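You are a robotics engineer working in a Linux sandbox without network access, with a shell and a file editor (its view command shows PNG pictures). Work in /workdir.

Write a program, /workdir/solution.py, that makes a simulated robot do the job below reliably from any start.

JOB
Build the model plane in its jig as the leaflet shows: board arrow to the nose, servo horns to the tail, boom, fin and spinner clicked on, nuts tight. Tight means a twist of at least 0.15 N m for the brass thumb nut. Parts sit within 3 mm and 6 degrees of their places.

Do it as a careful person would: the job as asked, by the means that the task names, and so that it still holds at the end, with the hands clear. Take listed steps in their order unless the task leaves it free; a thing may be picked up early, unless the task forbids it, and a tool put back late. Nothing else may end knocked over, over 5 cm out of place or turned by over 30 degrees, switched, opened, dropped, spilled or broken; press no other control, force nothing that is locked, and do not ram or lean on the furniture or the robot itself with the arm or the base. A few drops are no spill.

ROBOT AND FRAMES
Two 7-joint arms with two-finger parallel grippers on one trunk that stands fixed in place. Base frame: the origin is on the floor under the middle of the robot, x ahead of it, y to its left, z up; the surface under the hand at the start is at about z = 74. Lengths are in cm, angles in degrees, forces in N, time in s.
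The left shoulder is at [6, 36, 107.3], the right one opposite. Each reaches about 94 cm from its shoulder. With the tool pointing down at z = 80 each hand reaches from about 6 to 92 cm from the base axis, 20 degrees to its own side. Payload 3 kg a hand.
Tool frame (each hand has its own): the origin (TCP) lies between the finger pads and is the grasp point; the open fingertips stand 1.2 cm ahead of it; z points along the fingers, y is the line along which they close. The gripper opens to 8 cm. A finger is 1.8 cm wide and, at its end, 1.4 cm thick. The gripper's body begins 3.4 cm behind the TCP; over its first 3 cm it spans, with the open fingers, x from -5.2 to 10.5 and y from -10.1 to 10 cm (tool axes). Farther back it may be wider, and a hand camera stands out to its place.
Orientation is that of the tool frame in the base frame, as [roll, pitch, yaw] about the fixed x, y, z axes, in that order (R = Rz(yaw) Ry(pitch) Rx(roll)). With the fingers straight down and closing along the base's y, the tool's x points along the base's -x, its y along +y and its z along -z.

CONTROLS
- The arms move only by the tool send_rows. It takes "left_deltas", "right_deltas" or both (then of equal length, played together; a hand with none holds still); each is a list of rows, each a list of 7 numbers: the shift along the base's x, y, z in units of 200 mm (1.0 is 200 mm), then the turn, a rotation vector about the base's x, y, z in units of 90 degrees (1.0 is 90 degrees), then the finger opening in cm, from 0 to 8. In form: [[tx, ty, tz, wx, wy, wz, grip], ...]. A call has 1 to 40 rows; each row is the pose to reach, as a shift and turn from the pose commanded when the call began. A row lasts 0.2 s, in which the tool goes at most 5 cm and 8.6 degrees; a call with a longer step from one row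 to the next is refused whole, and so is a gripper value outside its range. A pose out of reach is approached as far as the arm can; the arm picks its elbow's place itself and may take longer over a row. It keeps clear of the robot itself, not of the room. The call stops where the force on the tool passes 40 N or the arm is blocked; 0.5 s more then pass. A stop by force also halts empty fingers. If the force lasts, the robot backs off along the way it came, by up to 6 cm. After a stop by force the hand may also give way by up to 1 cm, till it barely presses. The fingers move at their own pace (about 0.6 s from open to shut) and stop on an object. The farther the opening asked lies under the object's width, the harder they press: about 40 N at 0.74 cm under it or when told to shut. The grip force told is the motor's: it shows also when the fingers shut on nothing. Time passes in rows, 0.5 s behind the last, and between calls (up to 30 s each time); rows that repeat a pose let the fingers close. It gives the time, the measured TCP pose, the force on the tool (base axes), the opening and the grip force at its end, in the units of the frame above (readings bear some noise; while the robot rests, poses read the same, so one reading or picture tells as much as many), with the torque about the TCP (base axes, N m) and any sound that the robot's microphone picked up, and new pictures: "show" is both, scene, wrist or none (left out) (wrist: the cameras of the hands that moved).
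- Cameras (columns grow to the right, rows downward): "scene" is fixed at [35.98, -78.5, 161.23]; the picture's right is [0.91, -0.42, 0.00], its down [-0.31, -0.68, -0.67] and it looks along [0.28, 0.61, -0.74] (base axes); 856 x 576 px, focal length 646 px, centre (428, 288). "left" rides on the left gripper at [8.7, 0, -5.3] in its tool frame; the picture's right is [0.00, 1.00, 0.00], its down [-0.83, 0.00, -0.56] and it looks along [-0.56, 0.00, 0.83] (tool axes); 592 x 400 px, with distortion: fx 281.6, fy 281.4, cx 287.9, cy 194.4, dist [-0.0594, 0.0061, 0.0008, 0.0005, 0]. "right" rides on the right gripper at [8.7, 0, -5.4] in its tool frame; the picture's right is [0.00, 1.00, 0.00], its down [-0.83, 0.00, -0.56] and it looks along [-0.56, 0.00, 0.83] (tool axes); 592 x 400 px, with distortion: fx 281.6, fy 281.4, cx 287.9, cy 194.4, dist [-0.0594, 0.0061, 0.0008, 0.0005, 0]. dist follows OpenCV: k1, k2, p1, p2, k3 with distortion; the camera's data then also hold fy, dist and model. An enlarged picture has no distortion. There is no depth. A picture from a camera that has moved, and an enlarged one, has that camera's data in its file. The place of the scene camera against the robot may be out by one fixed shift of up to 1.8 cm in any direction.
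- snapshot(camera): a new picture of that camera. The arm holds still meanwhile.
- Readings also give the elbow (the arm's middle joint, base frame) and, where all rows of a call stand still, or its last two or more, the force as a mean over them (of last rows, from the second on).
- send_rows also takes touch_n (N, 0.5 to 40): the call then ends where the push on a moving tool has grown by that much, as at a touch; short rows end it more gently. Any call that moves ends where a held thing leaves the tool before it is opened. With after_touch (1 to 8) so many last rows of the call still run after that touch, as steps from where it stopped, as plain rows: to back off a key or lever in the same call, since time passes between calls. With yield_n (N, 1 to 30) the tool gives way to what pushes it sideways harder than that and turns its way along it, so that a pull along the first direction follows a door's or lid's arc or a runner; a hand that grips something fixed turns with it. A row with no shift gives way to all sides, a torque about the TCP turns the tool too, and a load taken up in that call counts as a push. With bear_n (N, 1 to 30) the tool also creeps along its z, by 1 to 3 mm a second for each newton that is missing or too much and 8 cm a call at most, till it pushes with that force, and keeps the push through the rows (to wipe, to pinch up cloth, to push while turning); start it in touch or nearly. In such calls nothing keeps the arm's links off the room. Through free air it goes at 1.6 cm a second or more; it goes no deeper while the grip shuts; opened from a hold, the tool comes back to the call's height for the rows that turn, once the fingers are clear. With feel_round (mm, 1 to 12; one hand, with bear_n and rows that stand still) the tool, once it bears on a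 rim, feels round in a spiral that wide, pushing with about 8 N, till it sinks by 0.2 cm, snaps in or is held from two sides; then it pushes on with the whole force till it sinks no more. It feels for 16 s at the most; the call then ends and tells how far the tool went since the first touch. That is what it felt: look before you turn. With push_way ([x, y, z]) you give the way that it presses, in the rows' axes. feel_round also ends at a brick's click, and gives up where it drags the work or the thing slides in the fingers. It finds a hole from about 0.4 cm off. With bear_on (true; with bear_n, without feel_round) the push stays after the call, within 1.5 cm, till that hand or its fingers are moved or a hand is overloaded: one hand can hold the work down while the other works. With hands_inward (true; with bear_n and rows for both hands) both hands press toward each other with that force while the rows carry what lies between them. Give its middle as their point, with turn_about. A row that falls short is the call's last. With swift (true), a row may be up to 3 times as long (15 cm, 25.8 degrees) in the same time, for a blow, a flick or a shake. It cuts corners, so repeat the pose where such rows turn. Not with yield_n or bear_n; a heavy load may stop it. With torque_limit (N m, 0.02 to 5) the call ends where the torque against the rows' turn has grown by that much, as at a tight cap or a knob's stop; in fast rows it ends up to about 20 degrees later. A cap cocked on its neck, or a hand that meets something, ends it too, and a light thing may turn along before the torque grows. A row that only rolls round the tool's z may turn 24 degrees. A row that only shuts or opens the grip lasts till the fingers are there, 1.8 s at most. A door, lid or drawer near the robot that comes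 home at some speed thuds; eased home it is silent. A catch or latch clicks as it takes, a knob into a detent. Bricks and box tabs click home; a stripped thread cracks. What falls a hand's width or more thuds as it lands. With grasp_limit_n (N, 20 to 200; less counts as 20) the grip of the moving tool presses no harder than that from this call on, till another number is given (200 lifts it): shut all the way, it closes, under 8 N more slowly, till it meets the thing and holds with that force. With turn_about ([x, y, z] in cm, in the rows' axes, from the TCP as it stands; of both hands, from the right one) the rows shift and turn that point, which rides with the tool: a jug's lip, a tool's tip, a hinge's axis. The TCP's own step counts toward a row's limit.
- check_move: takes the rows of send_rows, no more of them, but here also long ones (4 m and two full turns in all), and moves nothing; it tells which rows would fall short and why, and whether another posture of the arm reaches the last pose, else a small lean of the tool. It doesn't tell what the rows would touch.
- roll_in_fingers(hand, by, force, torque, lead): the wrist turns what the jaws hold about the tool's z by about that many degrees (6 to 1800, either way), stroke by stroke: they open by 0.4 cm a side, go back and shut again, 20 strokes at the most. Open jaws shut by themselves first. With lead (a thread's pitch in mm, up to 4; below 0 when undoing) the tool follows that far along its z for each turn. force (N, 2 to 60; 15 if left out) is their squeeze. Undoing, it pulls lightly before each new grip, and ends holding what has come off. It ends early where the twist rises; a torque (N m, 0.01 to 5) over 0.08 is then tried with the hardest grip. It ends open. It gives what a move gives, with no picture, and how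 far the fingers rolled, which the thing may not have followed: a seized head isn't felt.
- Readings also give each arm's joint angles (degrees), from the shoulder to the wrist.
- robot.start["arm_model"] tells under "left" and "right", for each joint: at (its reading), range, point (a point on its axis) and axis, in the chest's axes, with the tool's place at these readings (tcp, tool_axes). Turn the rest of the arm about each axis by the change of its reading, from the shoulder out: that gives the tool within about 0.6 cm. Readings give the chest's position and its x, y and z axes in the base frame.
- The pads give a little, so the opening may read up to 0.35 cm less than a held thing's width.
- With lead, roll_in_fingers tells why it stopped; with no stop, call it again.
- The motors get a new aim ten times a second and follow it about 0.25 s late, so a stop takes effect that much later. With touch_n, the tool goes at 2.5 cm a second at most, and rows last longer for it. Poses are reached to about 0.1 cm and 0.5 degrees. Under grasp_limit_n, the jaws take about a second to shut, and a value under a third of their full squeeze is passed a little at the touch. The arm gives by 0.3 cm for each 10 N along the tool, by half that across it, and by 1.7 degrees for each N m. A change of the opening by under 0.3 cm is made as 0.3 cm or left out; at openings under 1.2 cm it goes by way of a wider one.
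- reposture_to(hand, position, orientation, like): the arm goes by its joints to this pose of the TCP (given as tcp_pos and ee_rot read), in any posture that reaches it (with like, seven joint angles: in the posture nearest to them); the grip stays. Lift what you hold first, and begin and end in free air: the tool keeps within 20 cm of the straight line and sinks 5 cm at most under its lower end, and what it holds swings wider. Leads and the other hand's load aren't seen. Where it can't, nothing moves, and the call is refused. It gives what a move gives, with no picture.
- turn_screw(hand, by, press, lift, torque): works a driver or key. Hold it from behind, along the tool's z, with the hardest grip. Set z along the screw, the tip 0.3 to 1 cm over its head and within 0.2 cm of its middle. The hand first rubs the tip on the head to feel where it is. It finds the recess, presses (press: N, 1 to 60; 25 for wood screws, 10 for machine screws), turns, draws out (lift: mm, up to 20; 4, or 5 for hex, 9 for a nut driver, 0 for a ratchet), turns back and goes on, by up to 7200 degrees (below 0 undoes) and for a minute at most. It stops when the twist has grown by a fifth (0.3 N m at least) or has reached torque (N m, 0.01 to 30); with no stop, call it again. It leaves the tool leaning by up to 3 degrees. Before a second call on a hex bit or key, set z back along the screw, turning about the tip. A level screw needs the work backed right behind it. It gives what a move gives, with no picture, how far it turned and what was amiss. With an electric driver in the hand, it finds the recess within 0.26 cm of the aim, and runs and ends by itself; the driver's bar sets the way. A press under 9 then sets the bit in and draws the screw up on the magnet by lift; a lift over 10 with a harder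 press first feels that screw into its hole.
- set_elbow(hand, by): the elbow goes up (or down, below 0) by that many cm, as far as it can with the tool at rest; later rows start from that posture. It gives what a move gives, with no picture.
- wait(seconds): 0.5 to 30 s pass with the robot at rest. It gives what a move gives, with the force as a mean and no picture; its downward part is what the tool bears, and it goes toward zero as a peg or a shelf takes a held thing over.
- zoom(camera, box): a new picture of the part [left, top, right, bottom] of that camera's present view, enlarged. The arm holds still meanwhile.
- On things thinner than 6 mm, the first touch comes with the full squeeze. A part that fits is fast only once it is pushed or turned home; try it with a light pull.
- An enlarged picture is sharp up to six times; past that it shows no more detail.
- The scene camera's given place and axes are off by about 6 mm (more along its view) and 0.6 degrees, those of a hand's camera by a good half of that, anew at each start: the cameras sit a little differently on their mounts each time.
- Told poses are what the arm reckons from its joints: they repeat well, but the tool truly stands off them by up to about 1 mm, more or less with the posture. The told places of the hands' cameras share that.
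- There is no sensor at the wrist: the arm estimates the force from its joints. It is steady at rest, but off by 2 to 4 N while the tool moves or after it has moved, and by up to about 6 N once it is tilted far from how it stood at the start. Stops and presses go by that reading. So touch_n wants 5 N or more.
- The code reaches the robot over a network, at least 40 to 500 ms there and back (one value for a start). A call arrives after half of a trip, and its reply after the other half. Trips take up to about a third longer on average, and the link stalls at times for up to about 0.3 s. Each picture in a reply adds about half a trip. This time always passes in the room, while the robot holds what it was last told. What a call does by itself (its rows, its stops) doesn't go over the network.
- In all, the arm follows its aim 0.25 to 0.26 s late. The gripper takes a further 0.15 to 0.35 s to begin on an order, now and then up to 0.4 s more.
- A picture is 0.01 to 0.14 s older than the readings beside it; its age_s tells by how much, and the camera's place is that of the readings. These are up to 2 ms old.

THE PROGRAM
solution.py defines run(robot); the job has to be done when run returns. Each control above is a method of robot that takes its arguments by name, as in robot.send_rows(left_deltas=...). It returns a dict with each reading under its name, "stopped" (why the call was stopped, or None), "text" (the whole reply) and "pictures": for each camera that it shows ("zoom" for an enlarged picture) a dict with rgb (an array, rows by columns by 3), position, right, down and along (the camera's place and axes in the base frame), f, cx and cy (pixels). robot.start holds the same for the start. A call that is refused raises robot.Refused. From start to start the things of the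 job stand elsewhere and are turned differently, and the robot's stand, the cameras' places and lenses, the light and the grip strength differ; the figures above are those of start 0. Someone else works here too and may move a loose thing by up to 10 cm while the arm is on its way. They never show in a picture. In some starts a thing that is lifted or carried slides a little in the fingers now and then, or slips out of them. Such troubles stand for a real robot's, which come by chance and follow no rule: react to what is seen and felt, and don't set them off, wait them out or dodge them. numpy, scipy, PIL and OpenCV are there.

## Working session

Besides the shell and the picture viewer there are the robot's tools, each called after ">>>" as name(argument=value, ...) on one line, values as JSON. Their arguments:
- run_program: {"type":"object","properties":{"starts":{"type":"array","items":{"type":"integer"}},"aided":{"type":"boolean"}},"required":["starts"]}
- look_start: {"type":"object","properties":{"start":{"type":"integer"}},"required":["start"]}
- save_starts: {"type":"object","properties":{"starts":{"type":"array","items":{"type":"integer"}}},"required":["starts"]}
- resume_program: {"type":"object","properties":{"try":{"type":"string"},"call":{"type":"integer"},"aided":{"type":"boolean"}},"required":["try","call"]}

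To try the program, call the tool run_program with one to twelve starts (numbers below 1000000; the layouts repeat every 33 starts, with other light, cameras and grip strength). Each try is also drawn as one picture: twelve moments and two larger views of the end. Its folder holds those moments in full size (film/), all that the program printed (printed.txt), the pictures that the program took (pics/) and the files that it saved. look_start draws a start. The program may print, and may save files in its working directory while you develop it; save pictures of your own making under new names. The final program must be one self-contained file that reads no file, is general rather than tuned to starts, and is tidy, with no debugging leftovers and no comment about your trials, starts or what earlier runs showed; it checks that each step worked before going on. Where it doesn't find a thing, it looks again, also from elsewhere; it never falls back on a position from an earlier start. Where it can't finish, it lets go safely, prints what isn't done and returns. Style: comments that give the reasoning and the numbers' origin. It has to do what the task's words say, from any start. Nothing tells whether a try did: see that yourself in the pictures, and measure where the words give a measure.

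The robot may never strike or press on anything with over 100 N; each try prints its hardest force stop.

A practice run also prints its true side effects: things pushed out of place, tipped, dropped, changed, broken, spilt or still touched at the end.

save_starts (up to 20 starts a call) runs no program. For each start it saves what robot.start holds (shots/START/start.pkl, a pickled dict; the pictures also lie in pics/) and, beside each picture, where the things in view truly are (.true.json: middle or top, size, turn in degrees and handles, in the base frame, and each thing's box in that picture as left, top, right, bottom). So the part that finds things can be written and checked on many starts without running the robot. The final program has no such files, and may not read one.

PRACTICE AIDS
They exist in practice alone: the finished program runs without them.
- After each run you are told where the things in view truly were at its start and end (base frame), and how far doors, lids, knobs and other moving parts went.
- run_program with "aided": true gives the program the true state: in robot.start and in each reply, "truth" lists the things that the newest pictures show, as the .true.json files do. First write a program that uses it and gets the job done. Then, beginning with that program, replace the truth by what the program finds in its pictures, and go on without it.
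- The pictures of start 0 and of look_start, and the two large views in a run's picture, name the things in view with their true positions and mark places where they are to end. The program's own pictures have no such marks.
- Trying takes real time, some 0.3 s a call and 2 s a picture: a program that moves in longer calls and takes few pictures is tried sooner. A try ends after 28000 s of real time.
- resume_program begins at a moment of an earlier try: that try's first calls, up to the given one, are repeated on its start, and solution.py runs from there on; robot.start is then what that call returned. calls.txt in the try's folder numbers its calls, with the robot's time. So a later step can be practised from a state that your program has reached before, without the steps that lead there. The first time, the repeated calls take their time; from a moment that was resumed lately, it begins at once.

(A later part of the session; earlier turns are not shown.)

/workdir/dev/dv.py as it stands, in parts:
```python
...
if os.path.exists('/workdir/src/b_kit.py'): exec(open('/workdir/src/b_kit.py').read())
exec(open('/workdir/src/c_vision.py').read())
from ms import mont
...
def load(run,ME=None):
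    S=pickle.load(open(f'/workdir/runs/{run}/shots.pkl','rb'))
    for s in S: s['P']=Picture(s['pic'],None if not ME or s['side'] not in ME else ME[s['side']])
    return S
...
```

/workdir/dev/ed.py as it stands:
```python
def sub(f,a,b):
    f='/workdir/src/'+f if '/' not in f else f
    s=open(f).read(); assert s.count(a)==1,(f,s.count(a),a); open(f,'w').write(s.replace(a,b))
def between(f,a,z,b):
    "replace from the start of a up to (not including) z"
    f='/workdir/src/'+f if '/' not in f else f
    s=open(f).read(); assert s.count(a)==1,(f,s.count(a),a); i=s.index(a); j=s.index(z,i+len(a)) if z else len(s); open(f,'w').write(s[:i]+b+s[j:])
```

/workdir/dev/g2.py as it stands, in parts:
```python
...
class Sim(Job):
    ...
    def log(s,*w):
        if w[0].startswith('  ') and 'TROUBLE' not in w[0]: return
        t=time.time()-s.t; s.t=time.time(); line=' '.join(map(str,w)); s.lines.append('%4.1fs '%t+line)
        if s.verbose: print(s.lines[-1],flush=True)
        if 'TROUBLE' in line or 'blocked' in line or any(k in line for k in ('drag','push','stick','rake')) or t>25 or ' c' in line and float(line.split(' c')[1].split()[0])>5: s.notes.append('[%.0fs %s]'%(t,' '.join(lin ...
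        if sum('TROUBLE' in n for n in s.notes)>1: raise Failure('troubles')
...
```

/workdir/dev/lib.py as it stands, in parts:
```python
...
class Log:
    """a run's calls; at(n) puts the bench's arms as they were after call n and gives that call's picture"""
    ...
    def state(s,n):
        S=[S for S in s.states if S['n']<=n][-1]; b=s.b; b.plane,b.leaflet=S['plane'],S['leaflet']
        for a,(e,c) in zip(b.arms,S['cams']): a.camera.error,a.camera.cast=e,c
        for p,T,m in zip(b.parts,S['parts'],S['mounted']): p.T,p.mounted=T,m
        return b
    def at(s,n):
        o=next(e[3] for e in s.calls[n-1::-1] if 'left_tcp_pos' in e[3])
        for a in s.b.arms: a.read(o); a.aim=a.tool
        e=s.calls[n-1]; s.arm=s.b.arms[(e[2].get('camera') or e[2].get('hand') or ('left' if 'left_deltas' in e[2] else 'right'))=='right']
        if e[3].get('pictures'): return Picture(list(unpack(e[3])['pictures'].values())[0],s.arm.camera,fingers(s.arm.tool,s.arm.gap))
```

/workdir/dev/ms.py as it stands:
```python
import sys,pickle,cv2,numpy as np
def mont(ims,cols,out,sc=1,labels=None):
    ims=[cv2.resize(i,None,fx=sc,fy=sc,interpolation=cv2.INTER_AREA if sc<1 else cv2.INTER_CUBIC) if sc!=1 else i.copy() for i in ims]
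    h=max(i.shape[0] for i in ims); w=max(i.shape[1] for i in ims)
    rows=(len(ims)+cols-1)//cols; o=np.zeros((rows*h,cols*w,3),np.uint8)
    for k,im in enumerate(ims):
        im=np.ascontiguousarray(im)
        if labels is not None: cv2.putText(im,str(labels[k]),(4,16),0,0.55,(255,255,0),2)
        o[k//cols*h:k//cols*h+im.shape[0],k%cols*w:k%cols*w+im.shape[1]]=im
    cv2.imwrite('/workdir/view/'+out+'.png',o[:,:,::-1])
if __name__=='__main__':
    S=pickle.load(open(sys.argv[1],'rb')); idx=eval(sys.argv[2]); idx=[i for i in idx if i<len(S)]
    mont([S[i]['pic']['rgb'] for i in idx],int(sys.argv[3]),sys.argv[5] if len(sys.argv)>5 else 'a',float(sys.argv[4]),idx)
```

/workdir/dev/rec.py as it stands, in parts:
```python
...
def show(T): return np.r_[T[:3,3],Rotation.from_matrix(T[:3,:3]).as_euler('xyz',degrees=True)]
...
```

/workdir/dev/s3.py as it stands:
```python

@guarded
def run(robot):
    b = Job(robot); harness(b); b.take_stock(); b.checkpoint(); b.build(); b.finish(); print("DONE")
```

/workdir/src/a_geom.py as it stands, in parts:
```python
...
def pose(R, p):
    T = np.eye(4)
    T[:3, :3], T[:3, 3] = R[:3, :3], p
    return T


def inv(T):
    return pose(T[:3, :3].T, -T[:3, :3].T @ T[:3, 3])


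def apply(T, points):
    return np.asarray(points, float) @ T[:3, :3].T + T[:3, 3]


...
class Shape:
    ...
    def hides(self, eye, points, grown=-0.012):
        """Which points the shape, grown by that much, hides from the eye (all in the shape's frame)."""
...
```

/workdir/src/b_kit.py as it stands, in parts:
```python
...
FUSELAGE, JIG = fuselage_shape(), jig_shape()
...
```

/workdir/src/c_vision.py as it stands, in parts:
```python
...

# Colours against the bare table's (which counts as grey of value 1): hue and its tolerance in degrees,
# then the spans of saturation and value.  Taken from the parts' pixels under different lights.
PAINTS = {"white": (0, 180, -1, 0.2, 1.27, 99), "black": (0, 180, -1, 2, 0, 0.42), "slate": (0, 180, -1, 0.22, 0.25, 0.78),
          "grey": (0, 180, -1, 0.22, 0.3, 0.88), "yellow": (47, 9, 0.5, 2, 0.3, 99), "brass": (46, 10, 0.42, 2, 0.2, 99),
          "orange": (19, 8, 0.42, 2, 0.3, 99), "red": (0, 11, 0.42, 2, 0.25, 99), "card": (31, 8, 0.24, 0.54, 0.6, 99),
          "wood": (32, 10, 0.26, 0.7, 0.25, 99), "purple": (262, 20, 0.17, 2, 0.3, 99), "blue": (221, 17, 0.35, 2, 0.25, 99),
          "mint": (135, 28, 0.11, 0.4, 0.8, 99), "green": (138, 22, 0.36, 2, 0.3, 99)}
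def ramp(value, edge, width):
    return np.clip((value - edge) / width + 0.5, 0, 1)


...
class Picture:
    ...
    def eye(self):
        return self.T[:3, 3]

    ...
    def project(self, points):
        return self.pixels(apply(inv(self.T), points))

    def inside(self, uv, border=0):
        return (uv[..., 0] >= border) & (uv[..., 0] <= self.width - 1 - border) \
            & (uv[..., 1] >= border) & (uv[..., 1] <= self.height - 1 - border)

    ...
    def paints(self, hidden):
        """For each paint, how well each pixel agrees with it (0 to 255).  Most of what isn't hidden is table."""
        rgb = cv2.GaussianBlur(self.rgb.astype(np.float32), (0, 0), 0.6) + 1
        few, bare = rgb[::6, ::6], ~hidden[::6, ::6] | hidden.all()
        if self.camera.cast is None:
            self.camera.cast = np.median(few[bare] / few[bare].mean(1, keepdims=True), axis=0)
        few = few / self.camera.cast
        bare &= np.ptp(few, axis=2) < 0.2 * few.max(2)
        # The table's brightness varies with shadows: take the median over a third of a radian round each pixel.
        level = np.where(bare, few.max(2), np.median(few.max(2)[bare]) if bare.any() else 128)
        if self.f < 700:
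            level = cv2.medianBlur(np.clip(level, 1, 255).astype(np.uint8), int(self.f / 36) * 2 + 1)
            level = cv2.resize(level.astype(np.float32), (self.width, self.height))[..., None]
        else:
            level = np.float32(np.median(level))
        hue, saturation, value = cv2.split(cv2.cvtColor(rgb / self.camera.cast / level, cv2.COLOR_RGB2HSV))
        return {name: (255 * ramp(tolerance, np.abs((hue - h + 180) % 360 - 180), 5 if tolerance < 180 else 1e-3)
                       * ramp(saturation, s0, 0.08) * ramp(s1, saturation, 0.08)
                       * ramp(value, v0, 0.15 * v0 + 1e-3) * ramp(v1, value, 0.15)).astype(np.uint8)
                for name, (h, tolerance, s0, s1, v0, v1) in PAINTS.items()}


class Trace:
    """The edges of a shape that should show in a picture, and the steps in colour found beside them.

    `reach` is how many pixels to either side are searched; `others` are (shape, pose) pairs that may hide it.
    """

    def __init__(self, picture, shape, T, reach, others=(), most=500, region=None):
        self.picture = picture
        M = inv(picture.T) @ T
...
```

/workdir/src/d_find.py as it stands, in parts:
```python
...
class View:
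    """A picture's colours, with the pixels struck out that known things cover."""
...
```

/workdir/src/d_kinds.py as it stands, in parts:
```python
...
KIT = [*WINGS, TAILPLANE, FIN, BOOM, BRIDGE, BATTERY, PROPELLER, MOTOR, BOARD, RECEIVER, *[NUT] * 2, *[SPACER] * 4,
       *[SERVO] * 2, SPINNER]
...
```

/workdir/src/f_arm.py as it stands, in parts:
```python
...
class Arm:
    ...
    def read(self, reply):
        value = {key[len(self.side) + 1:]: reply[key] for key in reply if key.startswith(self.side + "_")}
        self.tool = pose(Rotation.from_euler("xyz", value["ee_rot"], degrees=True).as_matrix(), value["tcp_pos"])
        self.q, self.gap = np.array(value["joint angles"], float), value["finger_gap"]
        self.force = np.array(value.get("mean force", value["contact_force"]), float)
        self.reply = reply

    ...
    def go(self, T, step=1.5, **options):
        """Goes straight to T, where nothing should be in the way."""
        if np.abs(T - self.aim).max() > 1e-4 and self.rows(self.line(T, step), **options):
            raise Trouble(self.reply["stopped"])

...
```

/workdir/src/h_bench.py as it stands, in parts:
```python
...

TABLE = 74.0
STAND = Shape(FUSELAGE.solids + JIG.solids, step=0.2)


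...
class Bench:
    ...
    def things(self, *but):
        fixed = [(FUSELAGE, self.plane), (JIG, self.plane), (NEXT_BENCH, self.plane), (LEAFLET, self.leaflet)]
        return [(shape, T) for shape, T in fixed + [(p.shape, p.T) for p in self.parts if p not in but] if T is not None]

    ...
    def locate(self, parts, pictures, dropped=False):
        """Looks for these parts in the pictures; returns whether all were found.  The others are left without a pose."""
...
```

View /workdir/view/a.png

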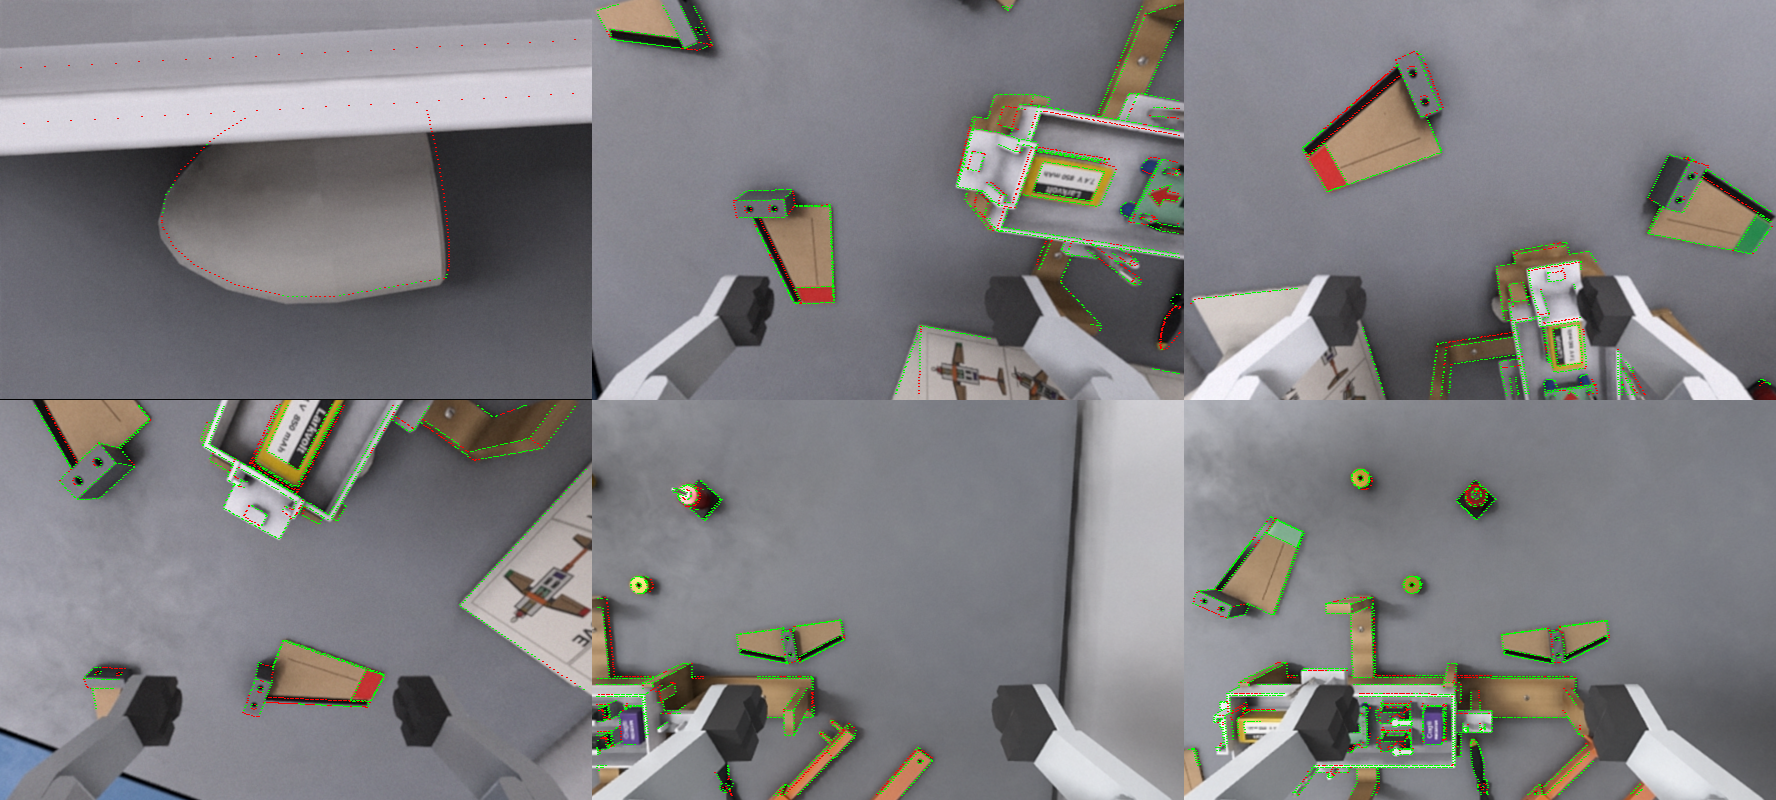

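```bash
cd /workdir && cat > dev/v3.py <<'E'
"outcomes of pushes and drags"
exec(open('/workdir/dev/lib.py').read())
import re
for d in sorted(sum([glob.glob(f'/workdir/runs/{a}*') for a in sys.argv[1:]],[])):
    if not os.path.exists(d+'/states.pkl'): continue
    S=pickle.load(open(d+'/states.pkl','rb')); P=inv(S[0]['plane'])
    for line in open(d+'/log.txt'):
        m=re.match(r'(\d+) (.*) (push|drag|rake) (.*)',line)
        if not m or 'pushes' in line: continue
        n=int(m[1]); after=[s for s in S if s['n']>n]; before=[s for s in S if s['n']<=n][-1]
        if not after: continue
        k=[i for i,K in enumerate(KIT) if K.name==m[2] and after[0]['parts'][i] is None]
        if not k: print(d[-8:],line[:60].strip(),'?'); continue
        k=k[0]; mid=lambda T:None if T is None else apply(P@T,KIT[k].shape.middle)[:2].round(1)
        L=[l for l in open(d+'/log.txt') if ' merit ' in l and m[2] in l and int(l.split()[0])>n]
        T=None
        if L:
            v=np.array(L[0].split('[')[1].split(']')[0].split(),float); T=pose(Rotation.from_euler('xyz',v[3:],degrees=True).as_matrix(),v[:3])
        print(d[-8:],m[2],m[3],m[4][:60] if m[3]!='drag' else '',' from',mid(before['parts'][k]),'aim',apply(P,after[0]['seen'][k])[:2].round(1),'got',mid(T))
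E
python dev/v3.py 033 034
```

```text
_start36 spacer push l c4.7 [ 0 -1  0] [-180.1  -13.3   30.    -3.     0.7   -0.3  from [-7.   8.6] aim [-22.6   8.6] got [-22.3   9. ]
_start71 bridge drag   from [-38.6  25.1] aim [-41.8  12.7] got [-42.4  13.7]
_start71 thumb nut push l c1.6 [0 1 0] [179.5  25.    2.4  -3.7   0.4  -0.   10.1]  from None aim [16.7 -7.2] got [16.2 -7.1]
_start71 motor drag   from [ 7.4 17.5] aim [10.  16.1] got [10.1 15.9]
_start71 propeller push l c1.0 [ 0 -1  0] [159.3   2.2  -5.3   3.7   0.2  -0.1   7.6  from [-8.7 12.6] aim [-15.8  15.4] got [-14.1  14.5]
_start73 propeller drag   from [-22.6  18. ] aim [-28.7  17.9] got [-28.7  17.8]
start104 bridge drag   from [-38.7  25.1] aim [-41.9  12.6] got [-42.5  14.1]
start104 motor drag   from [ 7.4 17.5] aim [10.4 16.8] got [10.4 16.8]
start104 propeller push l c1.3 [ 0 -1  0] [168.8  10.3   8.7  -0.5   0.2  -0.2   9.   from [-8.7 12.6] aim [-17.6  14.4] got [-16.7  13.9]
start104 spinner push r c2.4 [ 0 -1  0] [-2.2 19.6  5.8  4.   0.6  0.4 14.3]  from [7.3 6.7] aim [21.6  6.2] got [ 34.9 -43.6]
_start67 bridge drag   from [-10.1   8.3] aim [-21.3  14.8] got [-21.7  13.8]
_start70 spacer drag   from [-1.4 16.4] aim [-14.3  16.4] got [-14.1  16.5]
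_start70 spinner drag   from [16.4  7.4] aim [20.8 -9. ] got [20.6 -8.9]
_start72 bridge drag   from [-8.1 12.7] aim [-11.1  13.4] got [-11.7  13.8]
_start72 thumb nut push r c0.7 [0 1 0] [-157.6   10.2   -2.7   -3.4    0.5    0.      from [ 3.5 11.7] aim [ 5.9 12.6] got [ 5.4 12.6]
_start72 thumb nut push r c1.3 [0 1 0] [-163.2   12.7   -4.9   -2.3    0.2   -0.2     from [ 5.4 12.6] aim [14.6 15.4] got [14.3 15.3]
_start72 propeller push l c2.2 [ 0 -1  0] [-126.7   38.2   -0.4    4.     0.2   -0.3  from [-39.2  30.8] aim [-47.6  19.3] got [-47.1  20. ]
_start72 spinner push l c1.7 [ 0 -1  0] [-117.    10.7    7.     4.     0.2   -0.   from [  5.6 -12.9] aim [ -1.5 -26.5] got [ -1.1 -25.2]
_start74 motor drag   from [7.6 7.3] aim [ 7.5 13.4] got [ 7.8 13.3]
_start74 boom drag   from [-12.4   8.7] aim [-17.6  11.7] got [-18.9  14.6]
```

```bash
cd /workdir && cat > dev/v4.py <<'E'
exec(open('/workdir/dev/lib.py').read())
L=Log('034_start104'); ims=[]; b=L.state(451); P=[L.at(n) for n in range(355,451)]; P=[p for p in P if p is not None]
pt=apply(b.plane,(10.5,4.3,1.1))
for p in P:
    uv=p.project(pt)
    if p.inside(uv,5) and not FUSELAGE.hides(apply(inv(b.plane),p.eye),np.array([(10.5,4.8,1.5)]))[0]:
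        v=View(p,b.things()); w=v.paints[0]*~v.hidden
        c=lambda a:cv2.resize(cv2.getRectSubPix(a,(70,70),tuple(map(float,uv))),None,fx=3,fy=3,interpolation=cv2.INTER_CUBIC)
        ims+= [c(p.rgb),c(np.dstack([w,w,(v.hidden*120).astype(np.uint8)]))]; print(apply(inv(b.plane),p.eye).round(),end='')
mont(ims,8,'a',1)
E
python dev/v4.py
```

```text
[31.  4. 28.][-3. 10. 27.][-15.  16.  36.][ 3. 10. 27.][ 9. 16. 36.][34. 16. 36.][-8.  7. 34.][16.  7. 34.][41.  7. 34.][-10.  15.  25.][-22.  21.  34.][-3. 13. 25.][ 2. 21. 34.][27. 21. 34.]
```

View /workdir/view/a.png

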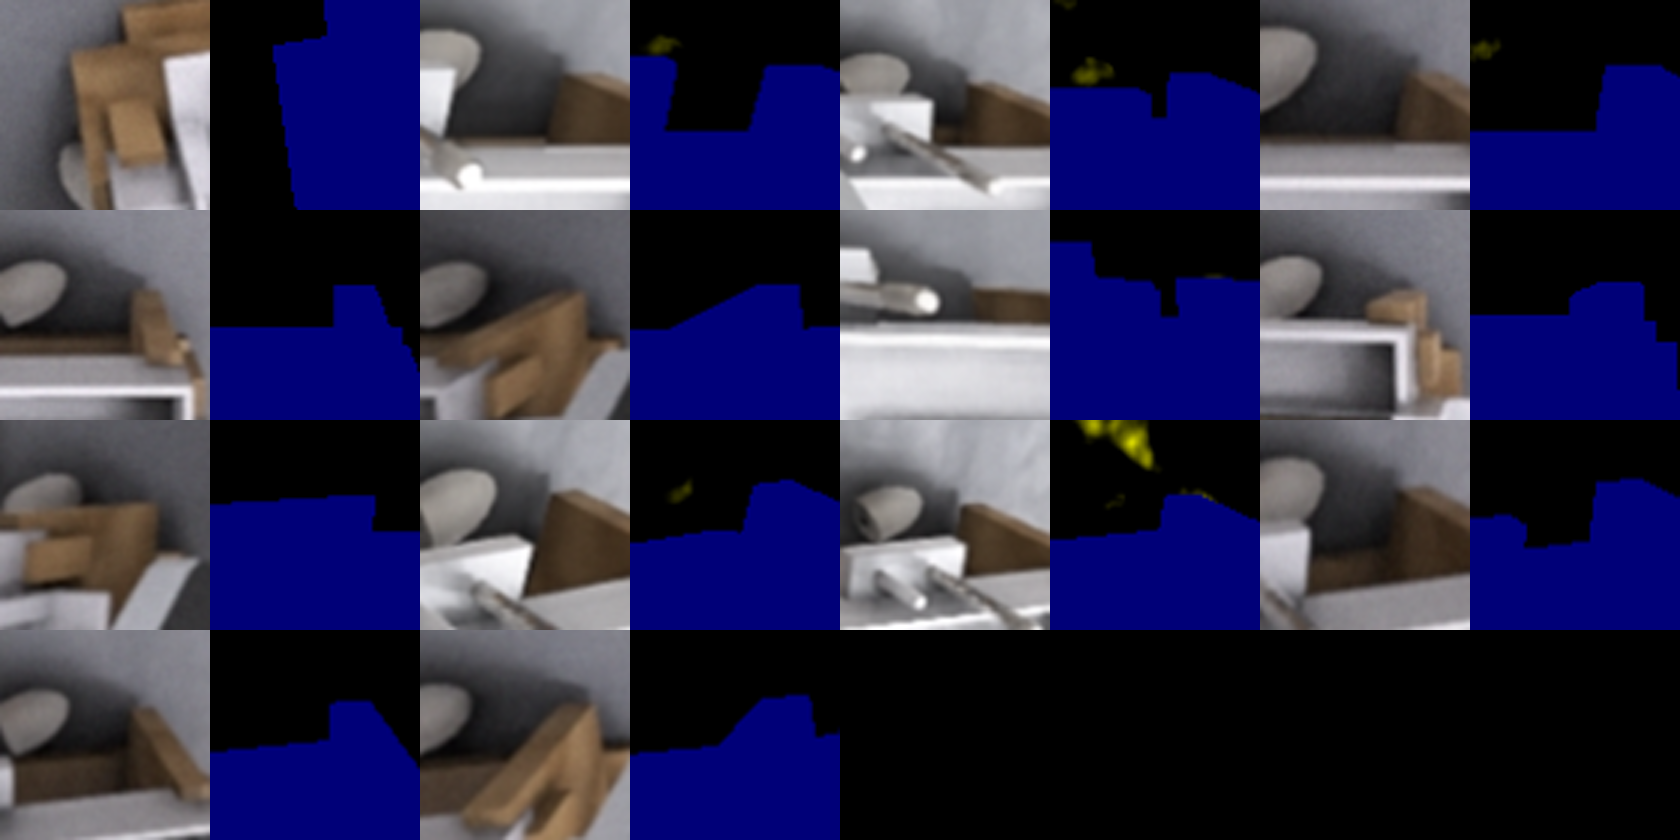

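```bash
cd /workdir && python - <<'E'
exec(open('dev/ed.py').read())
between('src/c_vision.py','''        level = np.where(bare, few.max(2)''','''class Trace:''','''        level = np.where(bare, few.max(2), np.median(few.max(2)[bare]) if bare.any() else 128)
        level = cv2.medianBlur(np.clip(level, 1, 255).astype(np.uint8), int(self.f / 36) * 2 + 1)
        level = cv2.resize(level.astype(np.float32), (self.width, self.height))
        hue, saturation, value = cv2.split(cv2.cvtColor(rgb / self.camera.cast / level[..., None], cv2.COLOR_RGB2HSV))
        # A white part in the plane's shade is only brighter than that shade: what is left when spots under 3.3 cm go.
        size = int(3.3 * self.f / max(self.eye[2] - TABLE, 10))
        shade = cv2.morphologyEx(np.where(hidden | (saturation > 0.3), 9, value), cv2.MORPH_OPEN, np.ones((size, size), np.uint8))
        values = {"white": value / np.clip(shade + 0.08, 0.5, 1)}
        return {name: (255 * ramp(tolerance, np.abs((hue - h + 180) % 360 - 180), 5 if tolerance < 180 else 1e-3)
                       * ramp(saturation, s0, 0.08) * ramp(s1, saturation, 0.08)
                       * ramp(values.get(name, value), v0, 0.15 * v0 + 1e-3) * ramp(v1, value, 0.15)).astype(np.uint8)
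                for name, (h, tolerance, s0, s1, v0, v1) in PAINTS.items()}


''')
sub('src/h_bench.py','TABLE = 74.0\n','')
sub('src/c_vision.py','''# Colours against''','''TABLE = 74.0

# Colours against''')
E
python dev/v4.py; cat >> dev/v4.py <<'E'
b.log=print; print(); print(b.locate([b.parts[-1]],P[:3],True)); print(b.locate([b.parts[-1]],P[3:17],True), show(inv(b.plane)@b.parts[-1].T))
E
python dev/v4.py | cut -c1-250
```

```text
[31.  4. 28.][-3. 10. 27.][-15.  16.  36.][ 3. 10. 27.][ 9. 16. 36.][34. 16. 36.][-8.  7. 34.][16.  7. 34.][41.  7. 34.][-10.  15.  25.][-22.  21.  34.][-3. 13. 25.][ 2. 21. 34.][27. 21. 34.][31.  4. 28.][-3. 10. 27.][-15.  16.  36.][ 3. 10. 27.][ 9. 16. 36.][34. 16. 36.][-8.  7. 34.][16.  7. 34.][41.  7. 34.][-10.  15.  25.][-22.  21.  34.][-3. 13. 25.][ 2. 21. 34.][27. 21. 34.]
spinner            merit 0.03 0.55/0.19 0.51/0.24 0.51/0.25 0.55/0.22 0.55/0.23 0.55/0.28 0.55/0.24 0.55/0.23 0.55/0.19 0.55/0.19 0.55/0.22 0.55/0.22 0.55/0.18 0.55/0.23 0.55/0.17 [  75.79    2.97   75.49 -180.     75.02 -150.33]
False
spinner            merit 0.89 0.95/0.63 0.88/0.48 0.87/0.49 0.89/0.46 0.95/0.35 0.95/0.31 0.95/0.48 0.95/0.52 0.95/0.48 0.95/0.44 0.95/0.39 0.95/0.43 0.95/0.38 0.95/0.63 0.95/0.62 0.95/0.60 [  71.98   -9.57   75.25 -180.     83.46  109.09]
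True [   6.14    4.95    1.22  180.     83.46 -160.87]
```

View /workdir/view/a.png

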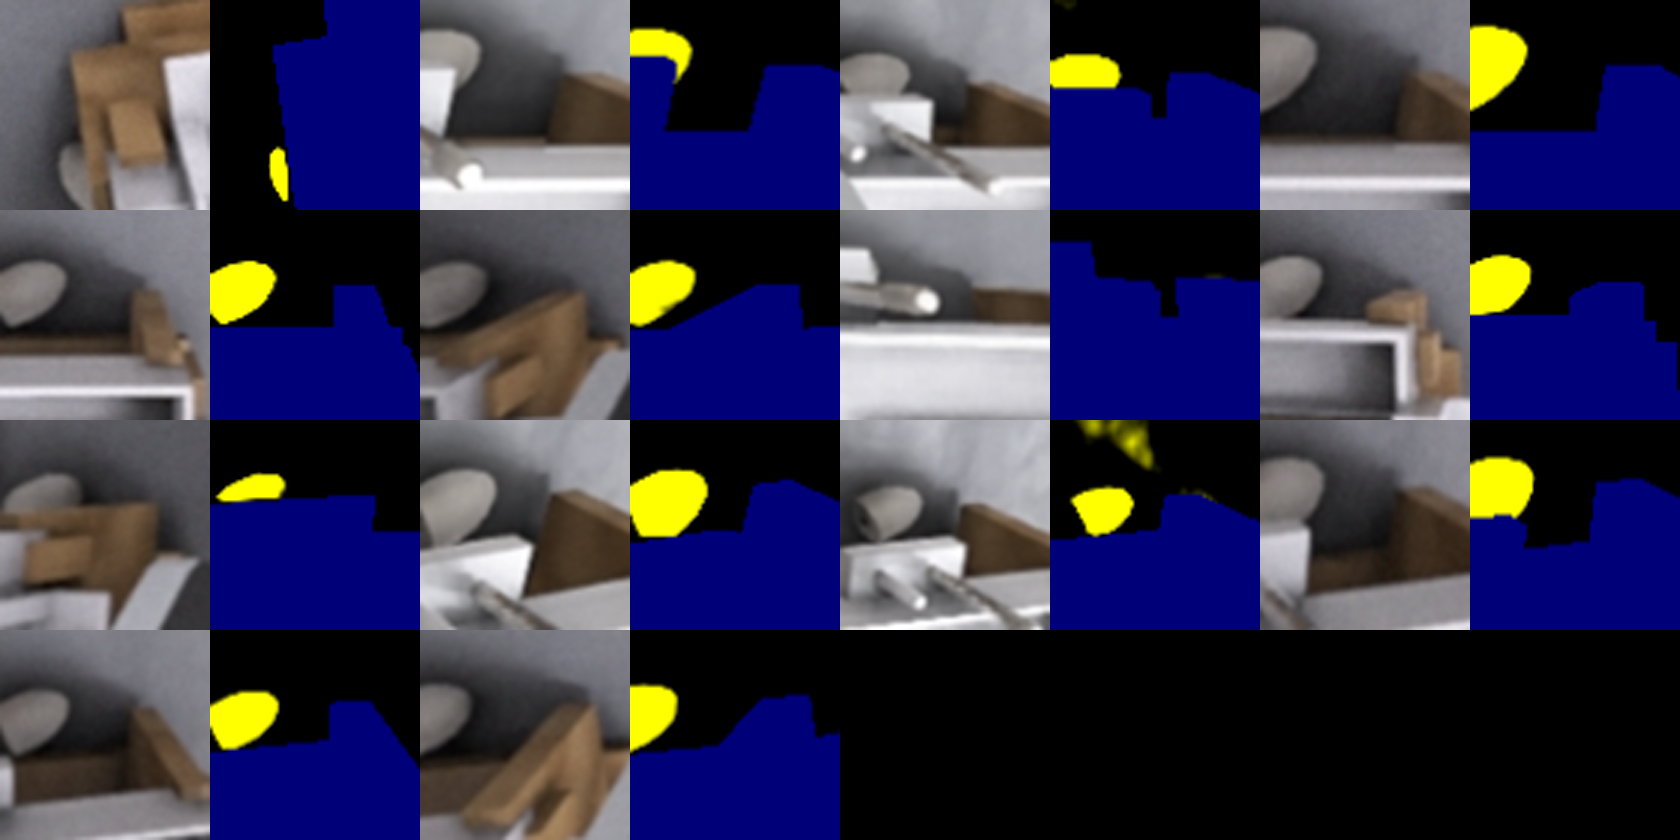

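```bash
cd /workdir; ls; wc -l src/*.py dev/rec.py dev/s3.py; ls runs | tail -12; cat dev/surveys.txt | head -30
```

```text
bak
dev
pics
runs
shots
sims.out
solution.py
src
start0
view
   224 src/a_geom.py
   167 src/b_kit.py
   254 src/c_vision.py
   110 src/d_find.py
   162 src/d_kinds.py
   128 src/e_chain.py
   178 src/f_arm.py
   108 src/g_grip.py
   253 src/h_bench.py
   453 src/i_plan.py
   401 src/j_job.py
    67 dev/rec.py
     4 dev/s3.py
  2509 total
032_start55
033_start33
033_start36
033_start71
033_start73
034_start104
034_start66
034_start67
034_start68
034_start70
034_start72
034_start74
017_start0
018_start3
030_start34
031_start35
031_start37
031_start38
031_start39
031_start40
031_start41
031_start42
031_start43
031_start45
031_start77
032_start46
032_start47
032_start48
032_start49
032_start50
032_start51
032_start52
032_start53
032_start54
032_start55
```

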